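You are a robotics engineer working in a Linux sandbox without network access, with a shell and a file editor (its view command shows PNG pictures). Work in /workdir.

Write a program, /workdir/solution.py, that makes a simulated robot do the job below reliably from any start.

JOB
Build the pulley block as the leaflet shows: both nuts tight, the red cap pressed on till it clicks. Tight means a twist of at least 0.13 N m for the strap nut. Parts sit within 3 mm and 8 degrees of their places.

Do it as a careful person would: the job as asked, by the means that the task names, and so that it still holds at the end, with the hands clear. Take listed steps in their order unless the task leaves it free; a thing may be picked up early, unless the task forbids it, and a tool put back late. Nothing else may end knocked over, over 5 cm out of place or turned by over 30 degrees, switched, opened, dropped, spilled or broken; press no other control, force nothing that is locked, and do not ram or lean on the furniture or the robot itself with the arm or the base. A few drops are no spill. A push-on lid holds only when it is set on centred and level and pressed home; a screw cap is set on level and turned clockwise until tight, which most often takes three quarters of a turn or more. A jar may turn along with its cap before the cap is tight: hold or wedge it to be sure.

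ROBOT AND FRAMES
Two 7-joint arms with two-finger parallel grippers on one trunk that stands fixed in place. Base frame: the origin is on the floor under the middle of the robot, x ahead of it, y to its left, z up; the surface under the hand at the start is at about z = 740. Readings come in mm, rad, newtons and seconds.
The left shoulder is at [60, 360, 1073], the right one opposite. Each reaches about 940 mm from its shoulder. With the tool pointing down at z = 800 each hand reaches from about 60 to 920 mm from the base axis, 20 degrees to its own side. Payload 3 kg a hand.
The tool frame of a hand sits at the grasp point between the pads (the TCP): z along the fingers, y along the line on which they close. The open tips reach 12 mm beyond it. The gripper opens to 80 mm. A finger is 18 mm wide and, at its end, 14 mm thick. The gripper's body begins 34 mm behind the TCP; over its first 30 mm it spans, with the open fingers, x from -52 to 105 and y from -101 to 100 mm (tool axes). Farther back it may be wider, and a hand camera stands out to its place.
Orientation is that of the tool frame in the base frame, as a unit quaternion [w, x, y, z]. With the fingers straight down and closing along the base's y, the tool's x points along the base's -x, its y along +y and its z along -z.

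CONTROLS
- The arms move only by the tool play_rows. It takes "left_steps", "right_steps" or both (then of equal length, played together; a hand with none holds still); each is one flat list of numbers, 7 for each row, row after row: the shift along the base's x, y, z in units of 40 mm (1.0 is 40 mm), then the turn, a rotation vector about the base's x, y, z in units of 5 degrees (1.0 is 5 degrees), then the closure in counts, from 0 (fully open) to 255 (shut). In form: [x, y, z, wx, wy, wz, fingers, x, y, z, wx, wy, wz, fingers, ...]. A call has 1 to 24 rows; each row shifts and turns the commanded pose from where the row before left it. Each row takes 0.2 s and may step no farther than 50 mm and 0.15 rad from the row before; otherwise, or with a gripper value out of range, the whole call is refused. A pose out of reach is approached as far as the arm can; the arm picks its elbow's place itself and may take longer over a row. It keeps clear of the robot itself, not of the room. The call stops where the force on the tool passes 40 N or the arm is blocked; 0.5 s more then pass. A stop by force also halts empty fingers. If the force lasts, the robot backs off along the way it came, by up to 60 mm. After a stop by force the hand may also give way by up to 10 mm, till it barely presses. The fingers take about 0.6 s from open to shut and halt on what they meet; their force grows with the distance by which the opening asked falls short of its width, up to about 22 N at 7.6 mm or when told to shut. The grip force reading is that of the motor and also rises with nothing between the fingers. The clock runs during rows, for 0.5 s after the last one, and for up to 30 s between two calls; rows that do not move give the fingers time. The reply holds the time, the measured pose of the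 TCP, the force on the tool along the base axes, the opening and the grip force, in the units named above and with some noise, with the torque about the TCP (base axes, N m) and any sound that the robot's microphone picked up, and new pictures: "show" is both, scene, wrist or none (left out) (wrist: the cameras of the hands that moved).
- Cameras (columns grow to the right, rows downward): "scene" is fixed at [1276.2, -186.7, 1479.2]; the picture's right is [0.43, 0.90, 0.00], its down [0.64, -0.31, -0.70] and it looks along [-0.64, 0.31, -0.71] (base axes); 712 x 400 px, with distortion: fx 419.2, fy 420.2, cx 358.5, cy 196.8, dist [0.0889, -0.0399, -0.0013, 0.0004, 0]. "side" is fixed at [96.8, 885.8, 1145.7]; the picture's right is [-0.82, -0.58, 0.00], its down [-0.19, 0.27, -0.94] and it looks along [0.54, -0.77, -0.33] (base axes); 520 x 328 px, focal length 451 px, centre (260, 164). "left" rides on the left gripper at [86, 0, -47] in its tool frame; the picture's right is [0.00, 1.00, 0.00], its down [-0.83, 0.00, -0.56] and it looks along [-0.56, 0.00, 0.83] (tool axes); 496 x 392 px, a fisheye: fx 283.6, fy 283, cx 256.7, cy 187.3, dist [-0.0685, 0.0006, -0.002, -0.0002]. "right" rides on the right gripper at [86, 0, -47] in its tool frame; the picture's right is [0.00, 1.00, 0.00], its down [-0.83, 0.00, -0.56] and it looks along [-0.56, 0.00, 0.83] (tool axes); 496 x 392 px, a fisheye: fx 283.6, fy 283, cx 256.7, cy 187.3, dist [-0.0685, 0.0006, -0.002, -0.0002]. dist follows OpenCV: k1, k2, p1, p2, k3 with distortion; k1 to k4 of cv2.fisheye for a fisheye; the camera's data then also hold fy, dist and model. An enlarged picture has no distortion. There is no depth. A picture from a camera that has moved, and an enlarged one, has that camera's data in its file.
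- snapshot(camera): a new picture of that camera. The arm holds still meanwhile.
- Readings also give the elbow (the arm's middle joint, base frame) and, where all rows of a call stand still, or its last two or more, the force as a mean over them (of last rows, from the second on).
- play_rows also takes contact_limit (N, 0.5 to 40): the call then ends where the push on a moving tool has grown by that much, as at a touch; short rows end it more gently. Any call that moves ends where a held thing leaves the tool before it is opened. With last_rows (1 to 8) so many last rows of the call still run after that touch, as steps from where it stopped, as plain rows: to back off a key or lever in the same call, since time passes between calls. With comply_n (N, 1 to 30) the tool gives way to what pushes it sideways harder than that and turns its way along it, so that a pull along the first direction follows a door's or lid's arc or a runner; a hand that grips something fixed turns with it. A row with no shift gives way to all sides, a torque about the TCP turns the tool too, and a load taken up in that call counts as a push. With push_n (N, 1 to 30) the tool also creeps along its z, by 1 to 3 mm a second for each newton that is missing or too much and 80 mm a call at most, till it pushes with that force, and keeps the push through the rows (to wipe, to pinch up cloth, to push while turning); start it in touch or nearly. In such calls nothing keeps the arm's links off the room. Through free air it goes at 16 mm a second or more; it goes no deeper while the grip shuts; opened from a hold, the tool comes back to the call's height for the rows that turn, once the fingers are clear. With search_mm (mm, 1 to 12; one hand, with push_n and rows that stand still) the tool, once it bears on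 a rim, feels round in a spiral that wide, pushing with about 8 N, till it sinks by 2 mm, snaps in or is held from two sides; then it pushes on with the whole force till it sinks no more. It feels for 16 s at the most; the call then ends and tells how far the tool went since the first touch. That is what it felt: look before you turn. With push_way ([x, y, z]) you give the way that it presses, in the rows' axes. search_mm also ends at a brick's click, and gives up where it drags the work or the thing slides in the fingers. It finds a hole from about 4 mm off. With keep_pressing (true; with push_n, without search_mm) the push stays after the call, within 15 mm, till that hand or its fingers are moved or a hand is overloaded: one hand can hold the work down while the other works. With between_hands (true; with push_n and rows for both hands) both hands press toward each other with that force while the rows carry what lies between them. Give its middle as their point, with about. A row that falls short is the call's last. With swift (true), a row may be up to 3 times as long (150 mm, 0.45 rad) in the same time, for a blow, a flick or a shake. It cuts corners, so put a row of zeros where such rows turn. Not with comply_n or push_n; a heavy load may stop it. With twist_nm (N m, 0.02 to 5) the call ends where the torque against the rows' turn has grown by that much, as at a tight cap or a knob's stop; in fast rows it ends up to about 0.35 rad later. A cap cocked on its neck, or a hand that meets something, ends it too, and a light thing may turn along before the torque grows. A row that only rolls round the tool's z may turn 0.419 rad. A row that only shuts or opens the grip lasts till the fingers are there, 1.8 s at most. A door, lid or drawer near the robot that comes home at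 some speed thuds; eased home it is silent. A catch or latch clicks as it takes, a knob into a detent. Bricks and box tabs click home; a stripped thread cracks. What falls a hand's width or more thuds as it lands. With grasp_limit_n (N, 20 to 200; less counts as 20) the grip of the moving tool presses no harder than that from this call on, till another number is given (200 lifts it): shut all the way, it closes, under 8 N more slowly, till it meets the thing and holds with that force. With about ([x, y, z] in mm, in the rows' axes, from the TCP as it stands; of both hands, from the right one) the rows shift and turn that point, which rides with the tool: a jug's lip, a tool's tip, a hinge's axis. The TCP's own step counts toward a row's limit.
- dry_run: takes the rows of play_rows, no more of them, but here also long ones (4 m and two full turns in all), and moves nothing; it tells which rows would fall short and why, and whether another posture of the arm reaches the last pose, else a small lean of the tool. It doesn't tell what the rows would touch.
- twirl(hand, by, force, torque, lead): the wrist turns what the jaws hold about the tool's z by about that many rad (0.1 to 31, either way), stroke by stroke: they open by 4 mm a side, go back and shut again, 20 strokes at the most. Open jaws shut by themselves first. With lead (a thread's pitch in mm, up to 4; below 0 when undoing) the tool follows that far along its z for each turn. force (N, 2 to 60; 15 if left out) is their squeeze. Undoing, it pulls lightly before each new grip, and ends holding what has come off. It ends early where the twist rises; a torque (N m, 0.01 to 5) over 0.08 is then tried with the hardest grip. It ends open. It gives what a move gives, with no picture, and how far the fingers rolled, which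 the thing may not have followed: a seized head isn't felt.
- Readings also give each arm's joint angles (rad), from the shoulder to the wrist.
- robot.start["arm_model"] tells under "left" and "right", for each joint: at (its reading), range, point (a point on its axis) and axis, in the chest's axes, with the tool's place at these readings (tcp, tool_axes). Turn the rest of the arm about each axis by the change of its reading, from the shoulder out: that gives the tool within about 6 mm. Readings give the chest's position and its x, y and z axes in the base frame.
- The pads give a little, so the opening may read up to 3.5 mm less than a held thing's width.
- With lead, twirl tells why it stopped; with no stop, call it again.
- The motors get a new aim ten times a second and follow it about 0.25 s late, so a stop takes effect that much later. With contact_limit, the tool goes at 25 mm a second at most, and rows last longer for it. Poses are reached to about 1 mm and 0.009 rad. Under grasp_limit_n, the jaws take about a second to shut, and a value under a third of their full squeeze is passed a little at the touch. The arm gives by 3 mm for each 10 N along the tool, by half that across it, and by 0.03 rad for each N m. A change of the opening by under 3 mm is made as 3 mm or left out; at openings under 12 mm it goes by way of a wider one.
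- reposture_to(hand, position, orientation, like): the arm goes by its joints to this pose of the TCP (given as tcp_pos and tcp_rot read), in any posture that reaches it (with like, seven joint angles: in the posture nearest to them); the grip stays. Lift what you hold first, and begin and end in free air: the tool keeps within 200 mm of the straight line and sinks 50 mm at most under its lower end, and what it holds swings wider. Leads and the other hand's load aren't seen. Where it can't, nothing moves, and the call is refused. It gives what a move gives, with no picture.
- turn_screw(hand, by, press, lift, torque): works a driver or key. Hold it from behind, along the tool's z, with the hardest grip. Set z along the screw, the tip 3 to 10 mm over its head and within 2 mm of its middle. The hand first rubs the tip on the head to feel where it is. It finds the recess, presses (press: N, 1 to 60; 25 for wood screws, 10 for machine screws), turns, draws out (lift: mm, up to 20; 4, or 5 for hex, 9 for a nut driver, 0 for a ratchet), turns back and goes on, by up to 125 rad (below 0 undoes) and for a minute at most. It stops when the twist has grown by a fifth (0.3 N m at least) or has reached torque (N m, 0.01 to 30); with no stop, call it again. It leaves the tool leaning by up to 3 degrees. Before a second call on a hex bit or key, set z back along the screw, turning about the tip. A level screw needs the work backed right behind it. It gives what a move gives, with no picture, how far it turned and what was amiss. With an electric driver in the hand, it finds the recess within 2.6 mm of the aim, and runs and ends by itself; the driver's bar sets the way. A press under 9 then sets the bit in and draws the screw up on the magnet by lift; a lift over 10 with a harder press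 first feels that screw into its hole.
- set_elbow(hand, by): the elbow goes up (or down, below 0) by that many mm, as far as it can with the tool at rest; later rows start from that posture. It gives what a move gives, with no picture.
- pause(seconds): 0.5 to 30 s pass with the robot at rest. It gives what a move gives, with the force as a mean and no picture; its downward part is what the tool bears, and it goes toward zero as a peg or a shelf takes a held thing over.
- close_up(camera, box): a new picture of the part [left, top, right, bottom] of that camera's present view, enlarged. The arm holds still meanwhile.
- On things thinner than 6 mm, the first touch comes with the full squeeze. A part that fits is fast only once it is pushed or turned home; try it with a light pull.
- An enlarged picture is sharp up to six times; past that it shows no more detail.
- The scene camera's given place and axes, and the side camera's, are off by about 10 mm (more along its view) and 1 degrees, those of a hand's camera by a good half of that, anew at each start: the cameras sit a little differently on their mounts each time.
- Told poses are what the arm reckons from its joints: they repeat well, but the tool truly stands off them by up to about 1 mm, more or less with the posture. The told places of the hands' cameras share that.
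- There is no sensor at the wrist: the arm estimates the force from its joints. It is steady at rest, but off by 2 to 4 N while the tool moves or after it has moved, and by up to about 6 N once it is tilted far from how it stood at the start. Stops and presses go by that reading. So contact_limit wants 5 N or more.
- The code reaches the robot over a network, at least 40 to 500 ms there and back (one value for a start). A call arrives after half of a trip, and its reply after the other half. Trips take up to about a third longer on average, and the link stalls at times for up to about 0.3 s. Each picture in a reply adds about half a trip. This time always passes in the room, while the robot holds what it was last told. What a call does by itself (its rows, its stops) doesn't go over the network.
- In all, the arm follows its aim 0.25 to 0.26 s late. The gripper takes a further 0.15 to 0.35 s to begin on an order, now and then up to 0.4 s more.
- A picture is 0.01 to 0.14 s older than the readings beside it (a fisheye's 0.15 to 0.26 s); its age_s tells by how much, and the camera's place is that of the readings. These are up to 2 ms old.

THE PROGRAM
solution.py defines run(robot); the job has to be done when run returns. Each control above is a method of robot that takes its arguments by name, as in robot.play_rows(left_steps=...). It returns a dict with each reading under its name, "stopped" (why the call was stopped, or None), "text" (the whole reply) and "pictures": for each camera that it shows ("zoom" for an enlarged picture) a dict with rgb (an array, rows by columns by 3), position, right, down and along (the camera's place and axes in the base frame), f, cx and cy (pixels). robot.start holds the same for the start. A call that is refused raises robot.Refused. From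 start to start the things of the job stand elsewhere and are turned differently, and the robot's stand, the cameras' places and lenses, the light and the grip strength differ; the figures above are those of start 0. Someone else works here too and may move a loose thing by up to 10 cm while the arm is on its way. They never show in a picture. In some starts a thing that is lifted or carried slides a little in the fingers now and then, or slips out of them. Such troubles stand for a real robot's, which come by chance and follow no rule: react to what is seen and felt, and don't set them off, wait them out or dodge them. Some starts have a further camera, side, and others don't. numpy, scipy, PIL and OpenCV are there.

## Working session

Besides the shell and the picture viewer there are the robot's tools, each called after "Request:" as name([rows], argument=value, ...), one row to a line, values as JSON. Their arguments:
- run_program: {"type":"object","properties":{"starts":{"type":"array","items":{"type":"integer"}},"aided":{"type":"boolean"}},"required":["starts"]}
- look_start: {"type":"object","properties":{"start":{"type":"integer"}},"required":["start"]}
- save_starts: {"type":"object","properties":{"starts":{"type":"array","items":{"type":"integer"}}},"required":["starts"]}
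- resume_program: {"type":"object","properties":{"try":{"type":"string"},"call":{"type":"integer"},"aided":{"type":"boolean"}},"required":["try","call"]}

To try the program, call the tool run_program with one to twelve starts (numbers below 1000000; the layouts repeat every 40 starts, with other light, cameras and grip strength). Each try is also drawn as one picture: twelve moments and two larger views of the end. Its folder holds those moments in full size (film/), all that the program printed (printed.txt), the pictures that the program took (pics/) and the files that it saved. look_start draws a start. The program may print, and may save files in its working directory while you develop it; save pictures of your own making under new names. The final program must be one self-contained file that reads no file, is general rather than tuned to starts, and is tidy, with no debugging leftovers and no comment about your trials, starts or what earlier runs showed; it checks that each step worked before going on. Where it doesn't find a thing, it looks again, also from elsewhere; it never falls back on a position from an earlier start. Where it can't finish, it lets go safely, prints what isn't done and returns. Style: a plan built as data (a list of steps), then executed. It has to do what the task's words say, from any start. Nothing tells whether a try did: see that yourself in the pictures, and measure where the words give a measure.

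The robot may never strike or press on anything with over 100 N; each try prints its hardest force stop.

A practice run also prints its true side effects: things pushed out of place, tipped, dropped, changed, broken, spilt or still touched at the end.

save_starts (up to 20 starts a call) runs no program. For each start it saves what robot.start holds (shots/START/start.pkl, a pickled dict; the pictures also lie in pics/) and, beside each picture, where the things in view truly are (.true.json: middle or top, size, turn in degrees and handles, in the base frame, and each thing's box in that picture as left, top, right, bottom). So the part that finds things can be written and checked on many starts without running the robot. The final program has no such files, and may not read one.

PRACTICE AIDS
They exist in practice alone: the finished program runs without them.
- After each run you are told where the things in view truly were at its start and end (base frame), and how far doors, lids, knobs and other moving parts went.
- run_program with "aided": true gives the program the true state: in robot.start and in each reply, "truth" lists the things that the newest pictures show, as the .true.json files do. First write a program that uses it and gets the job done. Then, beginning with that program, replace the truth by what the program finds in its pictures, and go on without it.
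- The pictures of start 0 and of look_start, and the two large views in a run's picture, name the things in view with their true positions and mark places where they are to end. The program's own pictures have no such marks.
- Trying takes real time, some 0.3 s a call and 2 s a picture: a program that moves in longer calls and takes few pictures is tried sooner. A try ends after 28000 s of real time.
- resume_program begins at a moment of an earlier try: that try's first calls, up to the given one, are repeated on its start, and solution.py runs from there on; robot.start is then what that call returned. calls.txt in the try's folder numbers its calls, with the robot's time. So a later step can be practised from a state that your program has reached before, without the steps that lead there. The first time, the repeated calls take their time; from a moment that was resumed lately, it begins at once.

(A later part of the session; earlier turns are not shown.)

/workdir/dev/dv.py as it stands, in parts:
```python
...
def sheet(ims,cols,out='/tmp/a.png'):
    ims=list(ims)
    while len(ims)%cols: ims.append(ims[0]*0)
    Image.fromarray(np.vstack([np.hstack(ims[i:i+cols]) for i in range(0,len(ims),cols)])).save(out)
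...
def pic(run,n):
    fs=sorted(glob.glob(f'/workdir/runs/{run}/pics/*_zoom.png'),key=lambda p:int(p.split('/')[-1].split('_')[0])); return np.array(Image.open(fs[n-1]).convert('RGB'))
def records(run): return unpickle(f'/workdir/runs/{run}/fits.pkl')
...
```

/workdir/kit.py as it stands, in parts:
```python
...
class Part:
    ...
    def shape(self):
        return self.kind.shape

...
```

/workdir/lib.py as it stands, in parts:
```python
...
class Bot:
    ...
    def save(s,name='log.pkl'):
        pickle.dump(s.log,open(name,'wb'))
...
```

```bash
cd /workdir; cat > dev/last.py <<'E'
import sys,glob,os
from dv import *
run=sys.argv[1]; a,b=int(sys.argv[2]),int(sys.argv[3]); size=int(sys.argv[4]) if len(sys.argv)>4 else 200
fs=sorted(glob.glob(f'/workdir/runs/{run}/pics/*_zoom.png'),key=lambda p:int(p.split('/')[-1].split('_')[0]))
ims=[]
for k in list(range(len(fs)))[a:b or None]:
    im=np.array(Image.open(fs[k]).convert('RGB'))[::-1,::-1]; h,w=im.shape[:2]; s=min(h,w)
    im=cv2.resize(np.ascontiguousarray(im[(h-s)//2:(h+s)//2,(w-s)//2:(w+s)//2]),(size,size),interpolation=cv2.INTER_AREA)
    cv2.putText(im,'%d'%(k+1),(4,16),0,0.5,(255,255,0),1,cv2.LINE_AA); ims.append(im)
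sheet(ims,1600//size)
E
./py dev/last.py 040_start122 -72 0 160; ls runs/040_start122/pics | tail -4; cat runs/040_start122/pics/$(ls runs/040_start122/pics | grep json | tail -1) | tr -d ' \n'
```

```text
690_zoom.json
690_zoom.png
692_zoom.json
692_zoom.png
{"position":[450.4,377.4,894.7],"right":[0.9699,0.2435,-0.0017],"down":[0.2023,-0.8022,0.5617],"along":[0.1354,-0.5452,-0.8273],"f":1443.5,"cx":224.2,"cy":487.3,"age_s":0.242}
```

View /tmp/a.png

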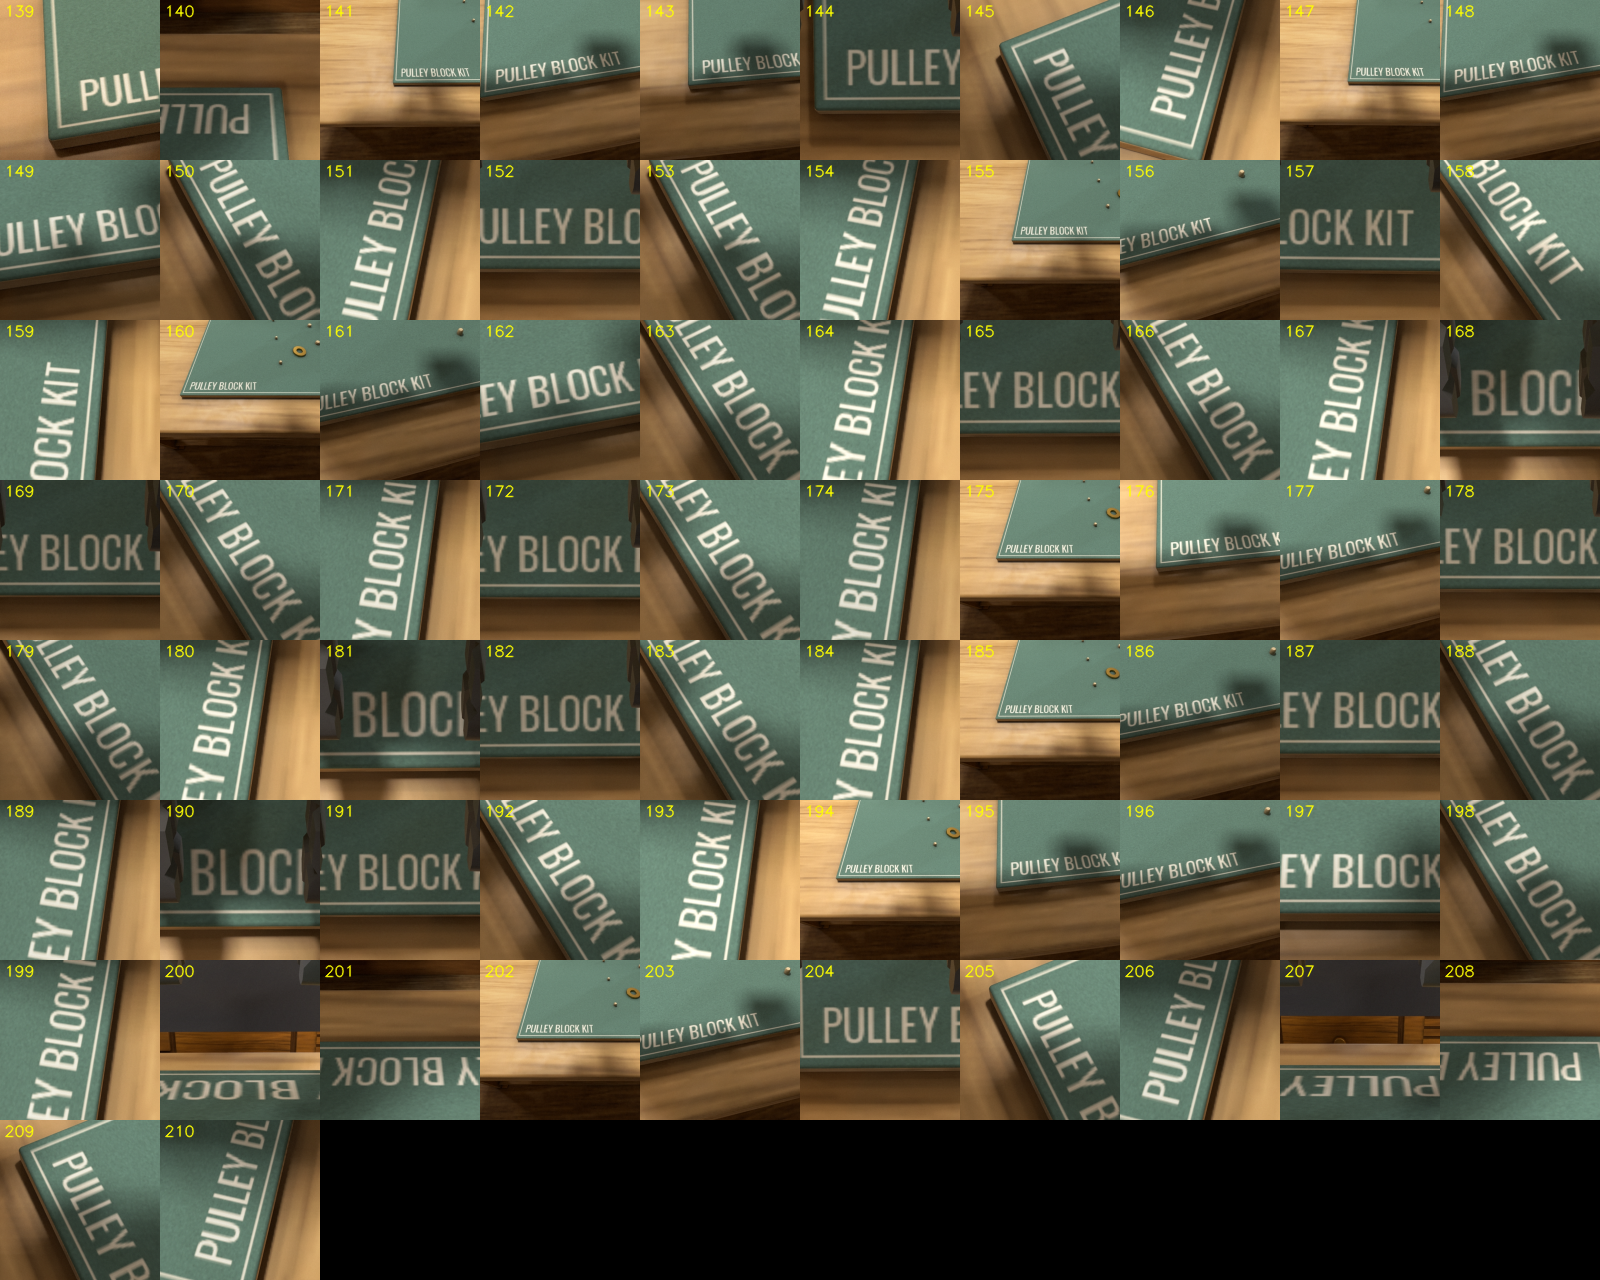

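```bash
cd /workdir && ./py dev/last.py 040_start122 12 42 160 && cp /tmp/a.png /tmp/b1.png && ./py dev/last.py 040_start122 108 138 160 && cp /tmp/a.png /tmp/b2.png && ./py -c "
from PIL import Image; import numpy as np
Image.fromarray(np.vstack([np.array(Image.open('/tmp/b%d.png'%k)) for k in (1,2)])).save('/tmp/b.png')" && ./py dev/last.py 040_start121 -70 0 160
```

```text
(no output)
```

View /tmp/b.png

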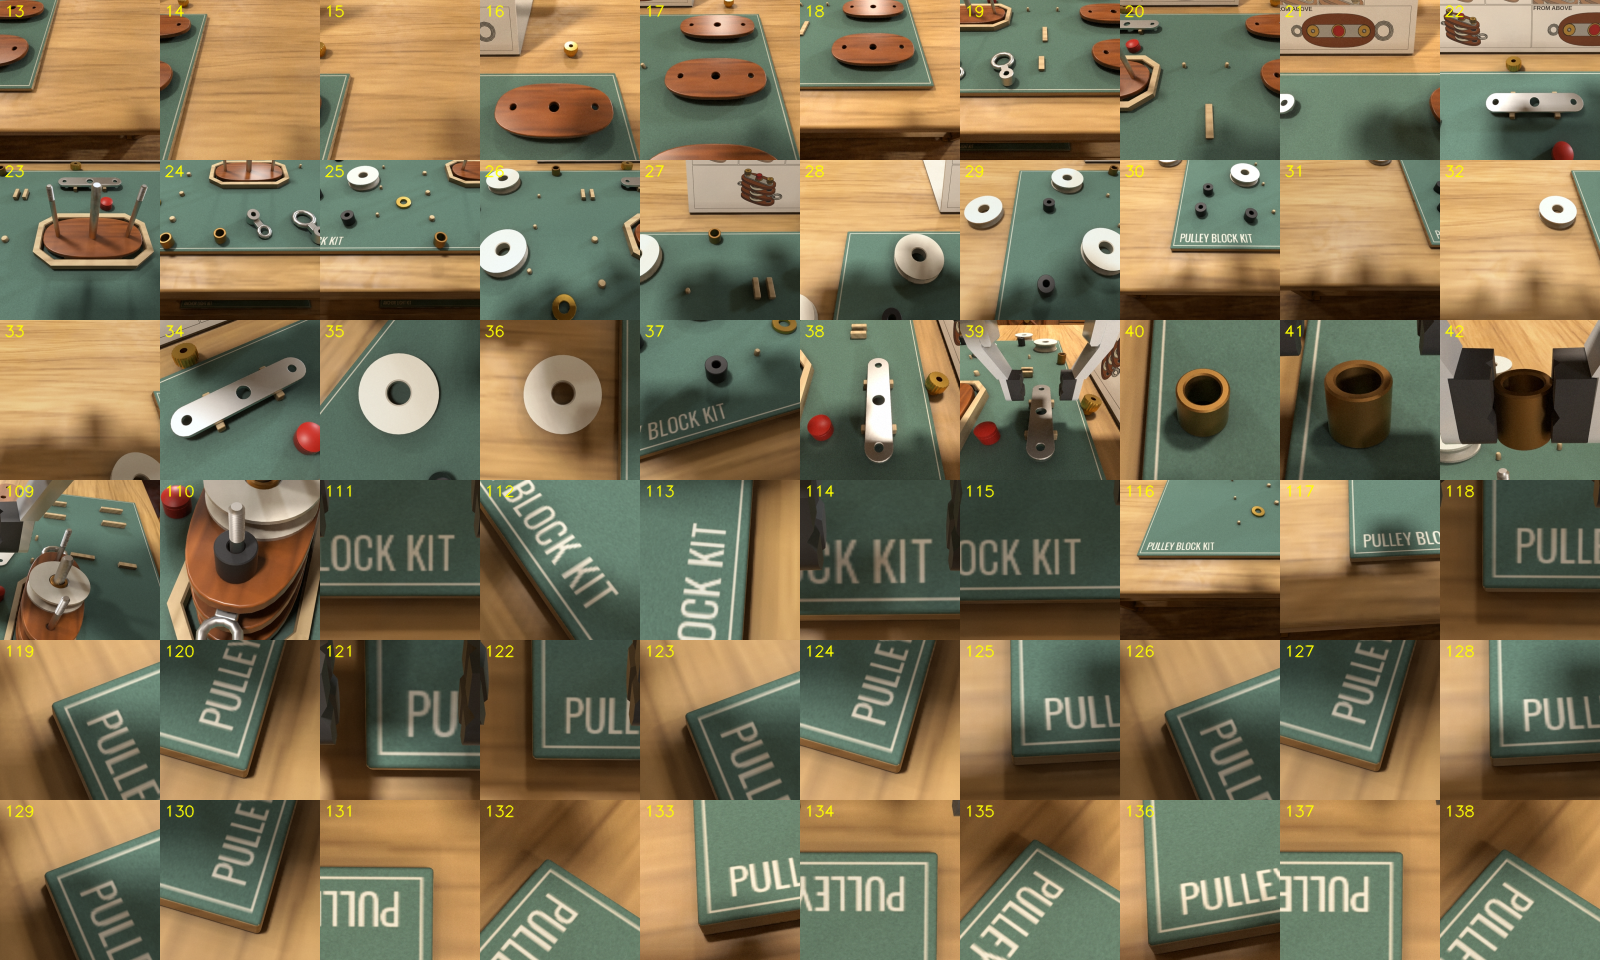

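View /tmp/a.png

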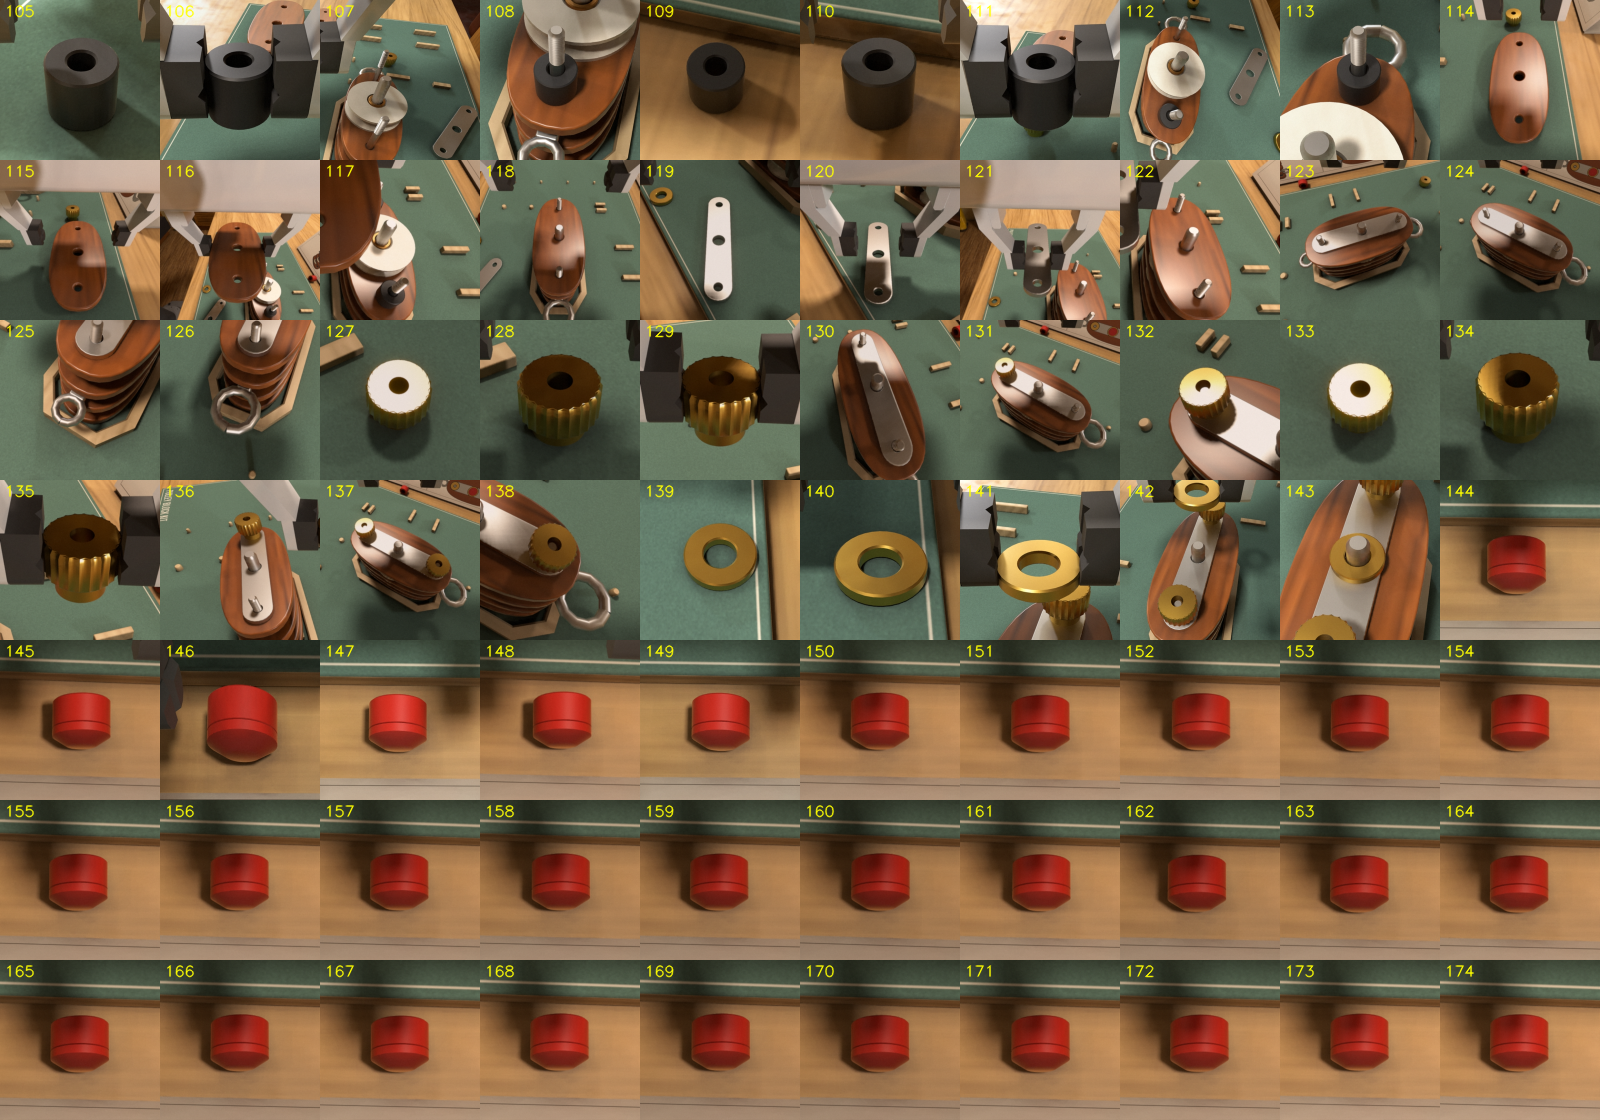

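```bash
cd /workdir && ls && wc -l src/*.py && diff -q kit.py solution.py; cat src/f_bench.py src/g_finding.py
```

```text
__pycache__
build.sh
dev
kit.py
lib.py
mont.py
pics
py
runs
shots
solution.py
src
src_v23
src_v24
src_v25
src_v26
src_v27
src_v28
start0
truth.py
   110 src/a_geometry.py
   115 src/b_shapes.py
   172 src/c_parts.py
   249 src/d_vision.py
   188 src/e_arm.py
   133 src/f_bench.py
   220 src/g_finding.py
    69 src/h_terrain.py
   269 src/i_planning.py
   221 src/j_scout.py
   412 src/k_builder.py
  2158 total

# ---------------------------------------------------------------- the bench

KNOWN = np.array([[-240.0, -560.0], [300.0, 580.0]])  # the part of the table that is searched, in the mat's frame


@dataclass(eq=False)
class Part:
    name: str
    pose: np.ndarray
    score: float = 1.0  # how surely it was recognised
    evidence: float = 0.0
    threaded: bool = False  # it is on a pin
    weighed: bool = False  # it may stay where it is till its turn
    failures: int = 0

    @property
    def kind(self):
        return KINDS[self.name]

    @property
    def shape(self):
        return self.kind.shape

    @property
    def middle(self):
        return carry(self.pose, self.shape.middle)

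    @property
    def tilt(self):
        return angle(UP, self.pose[:3, 2])

    def turned(self, R):
        return replace(self, pose=pose(self.middle - R @ self.shape.middle, R))

    def plain(self):
        """The same part with its frame turned, as far as its symmetry allows, to z up and y level."""
        R = self.pose[:3, :3]
        if self.kind.flips and R[2, 2] < 0:
            R = R @ about((1, 0, 0), 180)
        if self.kind.round:
            tilt = angle(UP, R[:, 2])
            R = about(UP, heading(R[:, 2]) if 3 < tilt < 177 else 0) @ about((0, 1, 0), tilt)
        return self.turned(R)

    def squared(self):
        """A plain round part, stood on its end or laid on its side, whichever is nearer."""
        return self.turned(about(UP, heading(self.pose[:3, 1]) - 90) @ about((0, 1, 0), 90 * round(self.tilt / 90)))


class Bench:
    """What is known of the things on the table."""

    def __init__(self, mat):
        self.mat, self.jig, self.base = mat, mat @ QUARTER, mat @ QUARTER
        self.loose, self.built = [], []
        self.shunned = []  # poses of the tool at which something went wrong
        self.gone = []  # parts that a close look did not bear out

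    def missing(self):
        wanted = Counter(step.name for step in PLAN[len(self.built):])
        return wanted - Counter(part.name for part in self.loose)

    def named(self, name):
        return [part for part in self.loose if part.name == name]

    def stack(self, steps):
        placed = [(KINDS[step.name].shape, self.base @ step.place) for step in steps]
        return [(JIG, self.jig), (FOOT, self.base), (PINS, self.base), *placed]

    def scattered(self, *without):
        return [(part.shape, part.pose) for part in self.loose if part not in without]

    def solids(self, *without):
        """All things but these parts and the parts of these steps."""
        return self.stack(step for step in self.built if step not in without) + self.scattered(*without)

    def around(self, point, radius, *without):
        """The solids near enough to hide some of the ball with this radius round point."""
        near = [(shape, T) for shape, T in self.solids(*without)
                if np.linalg.norm((carry(T, shape.middle) - point)[:2]) < shape.radius + radius + 1.2 * shape.high[2]]
        return near + [(MAT, self.mat)] * int(self.floor(point) < MAT_TOP)

    def taken(self, point):
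        return any(shape.gap(carry(inverse(T), point)) < 4 for shape, T in self.scattered())

    def hulls(self, solids):
        """Convex bunches of points for the rests and these solids."""
        rests = [carry(self.mat, list(itertools.product((x - a, x + a), (y - b, y + b), (0, height))))
                 for x, y, a, b, height in RESTS]
        return rests + [carry(T, hull) for shape, T in solids for hull in shape.hulls]

    def floor(self, points):
        """The height of the mat or the table under these points."""
        beside = (np.abs(carry(inverse(self.mat), points)[..., :2]) > MAT_HALF).any(-1)
        return MAT_TOP - MAT_THICKNESS * beside

    def support(self, points):
        """The same, but for points over the block the height of the plate or sheave under them."""
        heights = self.floor(points)
        for shape, T in self.stack(self.built):
            if shape in (JIG, FOOT, CHEEK, SHEAVE, STRAP):
                local = carry(inverse(T), points)
                over = (shape.pieces[0][0].gap(local) < -2.5) & (local[..., 2] > shape.high[2] - 3)
                heights = np.where(over, np.maximum(heights, T[2, 3] + shape.high[2]), heights)
        return heights

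    def on_block(self, part):
        return (self.support(carry(part.pose, part.shape.skin)) > MAT_TOP).any()

    def fitted(self):
        return [Part(step.name, self.base @ step.place) for step in self.built]


def occluder(solids, tool=None, width=0.0):
    """A test for the points that these solids, or a hand at the pose tool, hide from an eye."""
    steps = np.r_[0.3, 1, 2, 3.5, 5:130:2.5][:, None]

    def hidden(eye, points):
        rays = points[:, None] + unit(eye - points)[:, None] * steps
        hit = np.zeros(rays.shape[:2], bool)
        for shape, T in solids:
            local = carry(inverse(T), rays)
            near = ((local > shape.low) & (local < shape.high)).all(-1)
            if near.any():
                hit[near] |= shape.gap(local[near]) < -0.1
        if tool is not None:
            local = carry(inverse(tool), rays)
            near = (np.abs(local[..., 0]) < 25) & (local[..., 2] < 14)
            hit[near] |= hand_gap(local[near], width) < 1
        return hit.any(1)

    return hidden

# ---------------------------------------------------------------- finding things

SURE, CERTAIN = 0.55, 0.64  # the scores from which a part counts as recognised, and is no longer doubted
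ANY_LIE = [3, 3, 4, 4, 4, 8]  # the doubt in the pose of a part that has just been spotted


def greenness(colours):
    logs = np.log(colours.astype(np.float32) + 10)
    return logs[..., 1] - logs[..., 0]


def find_mat(views):
    """The pose of the mat, and how well a green patch of its size fills it (1 at best)."""
    cell, best = 5.0, (None, -1.0)
    flat = np.dstack(np.meshgrid(np.arange(150, 1250, cell), np.arange(-800, 800, cell), 0)).reshape(320, -1, 3)
    size = tuple(int(2 * half / cell) for half in MAT_HALF)
    for yaw in np.arange(-21, 22, 1.5):
        grid, green = carry(pose((0, 0, MAT_TOP), about(UP, yaw)), flat), []
        for view in views:
            pixels = view.project(grid)
            shown = view.inside(pixels) & (np.linalg.norm((pixels - view.centre) / view.focal, axis=-1) < 0.9)
            green.append(np.where(shown, np.clip(8 * greenness(view.colours(grid)), -1, 1), np.nan))
        filled = cv2.blur(np.nan_to_num(np.fmax.reduce(green)), size, borderType=cv2.BORDER_CONSTANT)
        at = np.unravel_index(filled.argmax(), filled.shape)
        best = max(best, (pose(grid[at], about(UP, yaw)), float(filled[at])), key=lambda item: item[1])
    return best


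def silhouette(view, hulls):
    mask = np.zeros(view.size[::-1], np.uint8)
    for hull in hulls:
        pixels = view.project(hull)
        if view.inside(pixels, -100).any():
            outline = cv2.convexHull(np.clip(pixels, -2000, 2000).astype(np.int32))
            cv2.fillConvexPoly(mask, outline, 1)
            cv2.polylines(mask, [outline], True, 1, int(3 * view.scale(hull.mean(0))) + 1)
    return mask > 0


def knots(view, bench):
    """Where edges of all directions crowd that no known thing explains: (strength, view, pixel)."""
    scale = view.scale(view.ground(view.size[None] / 2, MAT_TOP)[0])
    sure, way = view.ridges()
    bare = cv2.erode(np.uint8(cv2.GaussianBlur(greenness(view.rgb), (0, 0), 1) > 0.1), np.ones((5, 5))) > 0
    sure = sure * ((sure > 0.35) & ~bare & ~silhouette(view, bench.hulls(bench.solids())))
    spread = cv2.GaussianBlur(np.dstack([sure, sure * np.cos(2 * way), sure * np.sin(2 * way)]), (0, 0), 5 * scale)
    crowd = scale * (spread[..., 0] - np.hypot(spread[..., 1], spread[..., 2]))
    pixels = np.argwhere((crowd > 0.08) & (crowd >= cv2.dilate(crowd, np.ones((21, 21)))))[:, ::-1]
    x, y = carry(inverse(bench.mat), view.ground(pixels, MAT_TOP))[:, :2].T
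    on_leaflet = (x > LEAFLET[0, 3] + 5) & (np.abs(y) < LEAFLET_SIZE[0] + 0.25 * (x - LEAFLET[0, 3]) + 15)
    margin = np.minimum(pixels, view.size - pixels).min(1) / scale
    near = np.linalg.norm(view.ground(pixels, MAT_TOP) - view.eye, axis=1) < 340
    keep = (margin > 8) & (x > KNOWN[0, 0]) & (x < KNOWN[1, 0]) & near & ~on_leaflet
    view.forget()
    strengths = crowd[pixels[:, 1], pixels[:, 0]] * np.minimum(1, margin / 40)
    return [(strength, view, pixel) for strength, pixel in zip(strengths[keep], pixels[keep])]


def resting_poses(kind, point, floor, leaning=False):
    """The ways in which a part may lie with its middle over point; with leaning, also propped up on something."""
    lies, poses = [(tilt, 0) for tilt in kind.rests], []
    if leaning and kind.round:
        lies = [(tilt, 0) for tilt in np.arange(0, 91 if kind.flips else 181, 22.5)]
    elif leaning and kind.swivels:
        lies += [(-15, 0), (20, 0), (0, -22), (0, 22)]
    for tilt, roll in lies:
        count = max(int(np.ceil(36 * np.sin(np.radians(tilt)))), 1) if kind.round else 36
        twofold = kind.flat or kind.round and kind.flips and tilt == 90
        for yaw in np.arange(0, 180 if twofold else 360, 360 / count):
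            R = about(UP, yaw) @ about((0, 1, 0), tilt) @ about((1, 0, 0), roll)
            poses.append(pose([*(point - R @ kind.shape.middle)[:2], floor - (kind.shape.skin @ R[2]).min()], R))
    return poses


def colour_fits(view, part, hidden=None):
    inner = carry(part.pose, part.shape.skin + 0.12 * (part.shape.middle - part.shape.skin))
    shown = ~hidden(view.eye, inner) if hidden else np.ones(len(inner), bool)
    if not shown.any():
        return False
    colours = view.colours(inner[shown][None])[0] + 5.0
    red, green, blue = np.median(colours, 0)
    return {"red": red > 1.8 * green and blue > 0.6 * green,
            "teak": 1.1 * green < red < 2.4 * green,
            "brass": np.percentile(colours[:, 2] / colours[:, 1], 25) < 0.68 and 0.9 * green < red < 2.1 * green,
            "pale": blue > 0.55 * red and 0.8 * green < red < 1.45 * green,
            "black": blue > 0.5 * green and red < 1.7 * green and green < 130}[part.kind.colour]


def grounded(view, part, bench, reach):
    """One view tells tilt and distance least surely, so a part that all but lies square on something is laid so."""
    part = part.plain()
    if part.kind.round and abs(wrap(part.tilt, 90)) < 5.5:
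        part = part.squared()
    level = part.kind.flat and np.abs(part.pose[2, :2] * part.shape.high[:2]).max() < 2.2
    if level:
        part = part.turned(about(UP, heading(part.pose[:3, 0])))
    slides = np.arange(-reach, reach, 0.2)[:, None] * unit(part.middle - view.eye)
    skins = carry(part.pose, part.shape.skin) + slides[:, None]
    on_floor = np.abs((skins[..., 2] - bench.support(skins)).min(1)) < 0.15
    on_rests = np.abs(skins[..., 2].min(1) - MAT_TOP - REST_HEIGHT) < 0.15
    slides = slides[level & (on_floor | on_rests) if part.kind.flat else on_floor]
    return replace(part, pose=shifted(part.pose, min(slides, key=np.linalg.norm, default=0)))


def align(view, shape, guesses, reach, spread, hidden=None, tries=1):
    """The shape fitted to the view from the best few of these guesses, which may be off by reach."""
    grain = shape.radius / 25 if reach > 8 else 0.35
    widths = [width for width in (2, 1.4, 1, 0.7, 0.5, 0.35) if width < 1.2 * grain + 0.3]
    fits = []
    for score, T, shift in spot(view, shape, guesses, reach, hidden, grain)[:tries]:
        if reach > 8:
            T, shift = slid(view, T, carry(T, shape.middle), shift), (0, 0)
        if score > 0.12:
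            fits.append(fit_edges([view], shape, T, spread, [shift], hidden, widths=widths))
    return best_founded(fits or [Fit(guesses[0])])


def locate(view, kind, guesses, reach, spread, hidden=None, tries=1):
    """The same for a part; one whose ends differ is tried the other way round as well."""
    fit = align(view, kind.shape, guesses, reach, spread, hidden, tries)
    if kind.flips or fit.support < 0.25:
        return fit
    return best_founded([fit, align(view, kind.shape, [fit.pose @ kind.over], 4, spread, hidden)])


def match(view, name, guesses, reach, spread, hidden=None, tries=1, covered=False):
    """A part fitted to the view and scored. Straight lines support one direction only, so they score low.

    So does a part of which little shows, unless it is known to be covered.
    """
    fit = locate(view, KINDS[name], guesses, reach, spread, hidden, tries)
    part = Part(name, fit.pose, min(fit.support, fit.weakest + 0.15) if fit.support > 0.25 else 0.0, fit.evidence)
    if part.score and not covered:
        points, pixels, _ = model_edges(view, part.shape, part.pose)
        shown = (view.inside(pixels) & ~(hidden(view.eye, points) if hidden else np.False_)).mean()
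        colour = 0.1 * (part.kind.colour == "red") if colour_fits(view, part, hidden) else -0.3
        part.score += colour - 0.8 * (1 - shown) ** 1.5
    return part


def surest(parts):
    return max(parts, key=lambda part: part.score)


def identify(view, point, bench, close):
    """The part that best explains the edges round this point; in a close view, missing ones are tried leaning too."""
    floor, found = float(bench.floor(point)), []
    screens = bench.stack(bench.built) if np.linalg.norm(point - bench.base[:3, 3]) < 130 else []
    screens += [(MAT, bench.mat)] * (floor < MAT_TOP)
    for name in sorted({step.name for step in PLAN[len(bench.built):]}):
        kind, thorough = KINDS[name], close and name in bench.missing()
        found.append(match(view, name, resting_poses(kind, point, floor, thorough), kind.shape.radius + 2,
                           ANY_LIE, occluder(screens) if screens else None, 3 if thorough else 1))
    # A piece of a larger thing may look like a small one, so among the sure ones the larger wins.
    best = max(found, key=lambda part: part.score + (part.score > SURE) * part.shape.radius / 100)
    return grounded(view, best, bench, 6)


def admit(part, bench):
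    """Adds a part to the bench if one of its kind is missing, or in place of one that is less sure."""
    mistaken = any(other.name == part.name and np.linalg.norm(other.middle - part.middle) < 12 for other in bench.gone)
    others = bench.loose + bench.fitted()
    if part.score < (CERTAIN if mistaken else SURE) or any(overlap(part, other) for other in others):
        return False
    if part.name not in bench.missing():
        rival = min(bench.named(part.name), key=lambda other: other.score)
        if rival.score > min(part.score - 0.05, CERTAIN):
            return False
        bench.loose.remove(rival)
    bench.loose.append(part)
    return True


def recognise(views, bench, close=False):
    """Adds the missing parts that the views show to the bench; returns the places of what stays unexplained."""
    queue = sorted((knot for view in views for knot in knots(view, bench)), key=lambda knot: -knot[0])
    doubts, last = [], None
    while queue and (bench.missing() or any(part.score < CERTAIN for part in bench.loose)):
        _, view, pixel = queue.pop(0)
        point = view.ground(pixel[None], bench.floor(view.ground(pixel[None], MAT_TOP + 7)[0]) + 7)[0]
        near = [other for _, place, other in doubts if np.linalg.norm(point - place) < 18]
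        if view in near or len(near) > 1 or bench.taken(point):
            continue
        if last not in (None, view):
            last.forget()
        last, part = view, identify(view, point, bench, close)
        if admit(part, bench):
            hulls = [carry(part.pose, hull) for hull in part.shape.hulls]
            masks = {other: silhouette(other, hulls) for other in views}
            queue = [knot for knot in [(0, view, pixel)] + queue if not masks[knot[1]][knot[2][1], knot[2][0]]]
        else:
            doubts.append((part.score, part.middle if part.score > 0.45 else point, view))
    places = []
    for _, point, _ in sorted(doubts, key=lambda doubt: -doubt[0]):
        if not bench.taken(point) and all(np.linalg.norm(point - other) > 25 for other in places):
            places.append(point)
    return places


def recognise_on_block(view, bench):
    """Adds the missing parts that lie on the block to the bench."""
    points = carry(bench.base, [(x, y, PIN_TOP) for x in range(-60, 61, 24) for y in (-22, 0, 22)])
    hidden = occluder(bench.stack(bench.built))
    for name in bench.missing():
        found = [match(view, name, resting_poses(KINDS[name], point, floor, leaning=True), 16, ANY_LIE, hidden)
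                 for point, floor in zip(points, bench.support(points))]
        for part in sorted(found, key=lambda part: -part.evidence):
            if name in bench.missing():
                admit(grounded(view, part, bench, 6), bench)


def gap_between(a, b):
    """Roughly the distance between two parts, below zero if they overlap."""
    return min(one.shape.gap(carry(inverse(one.pose) @ other.pose, other.shape.skin)).min()
               for one, other in ((a, b), (b, a)))


def overlap(a, b):
    return gap_between(a, b) < -2.5 or np.linalg.norm(a.middle - b.middle) < 10
```

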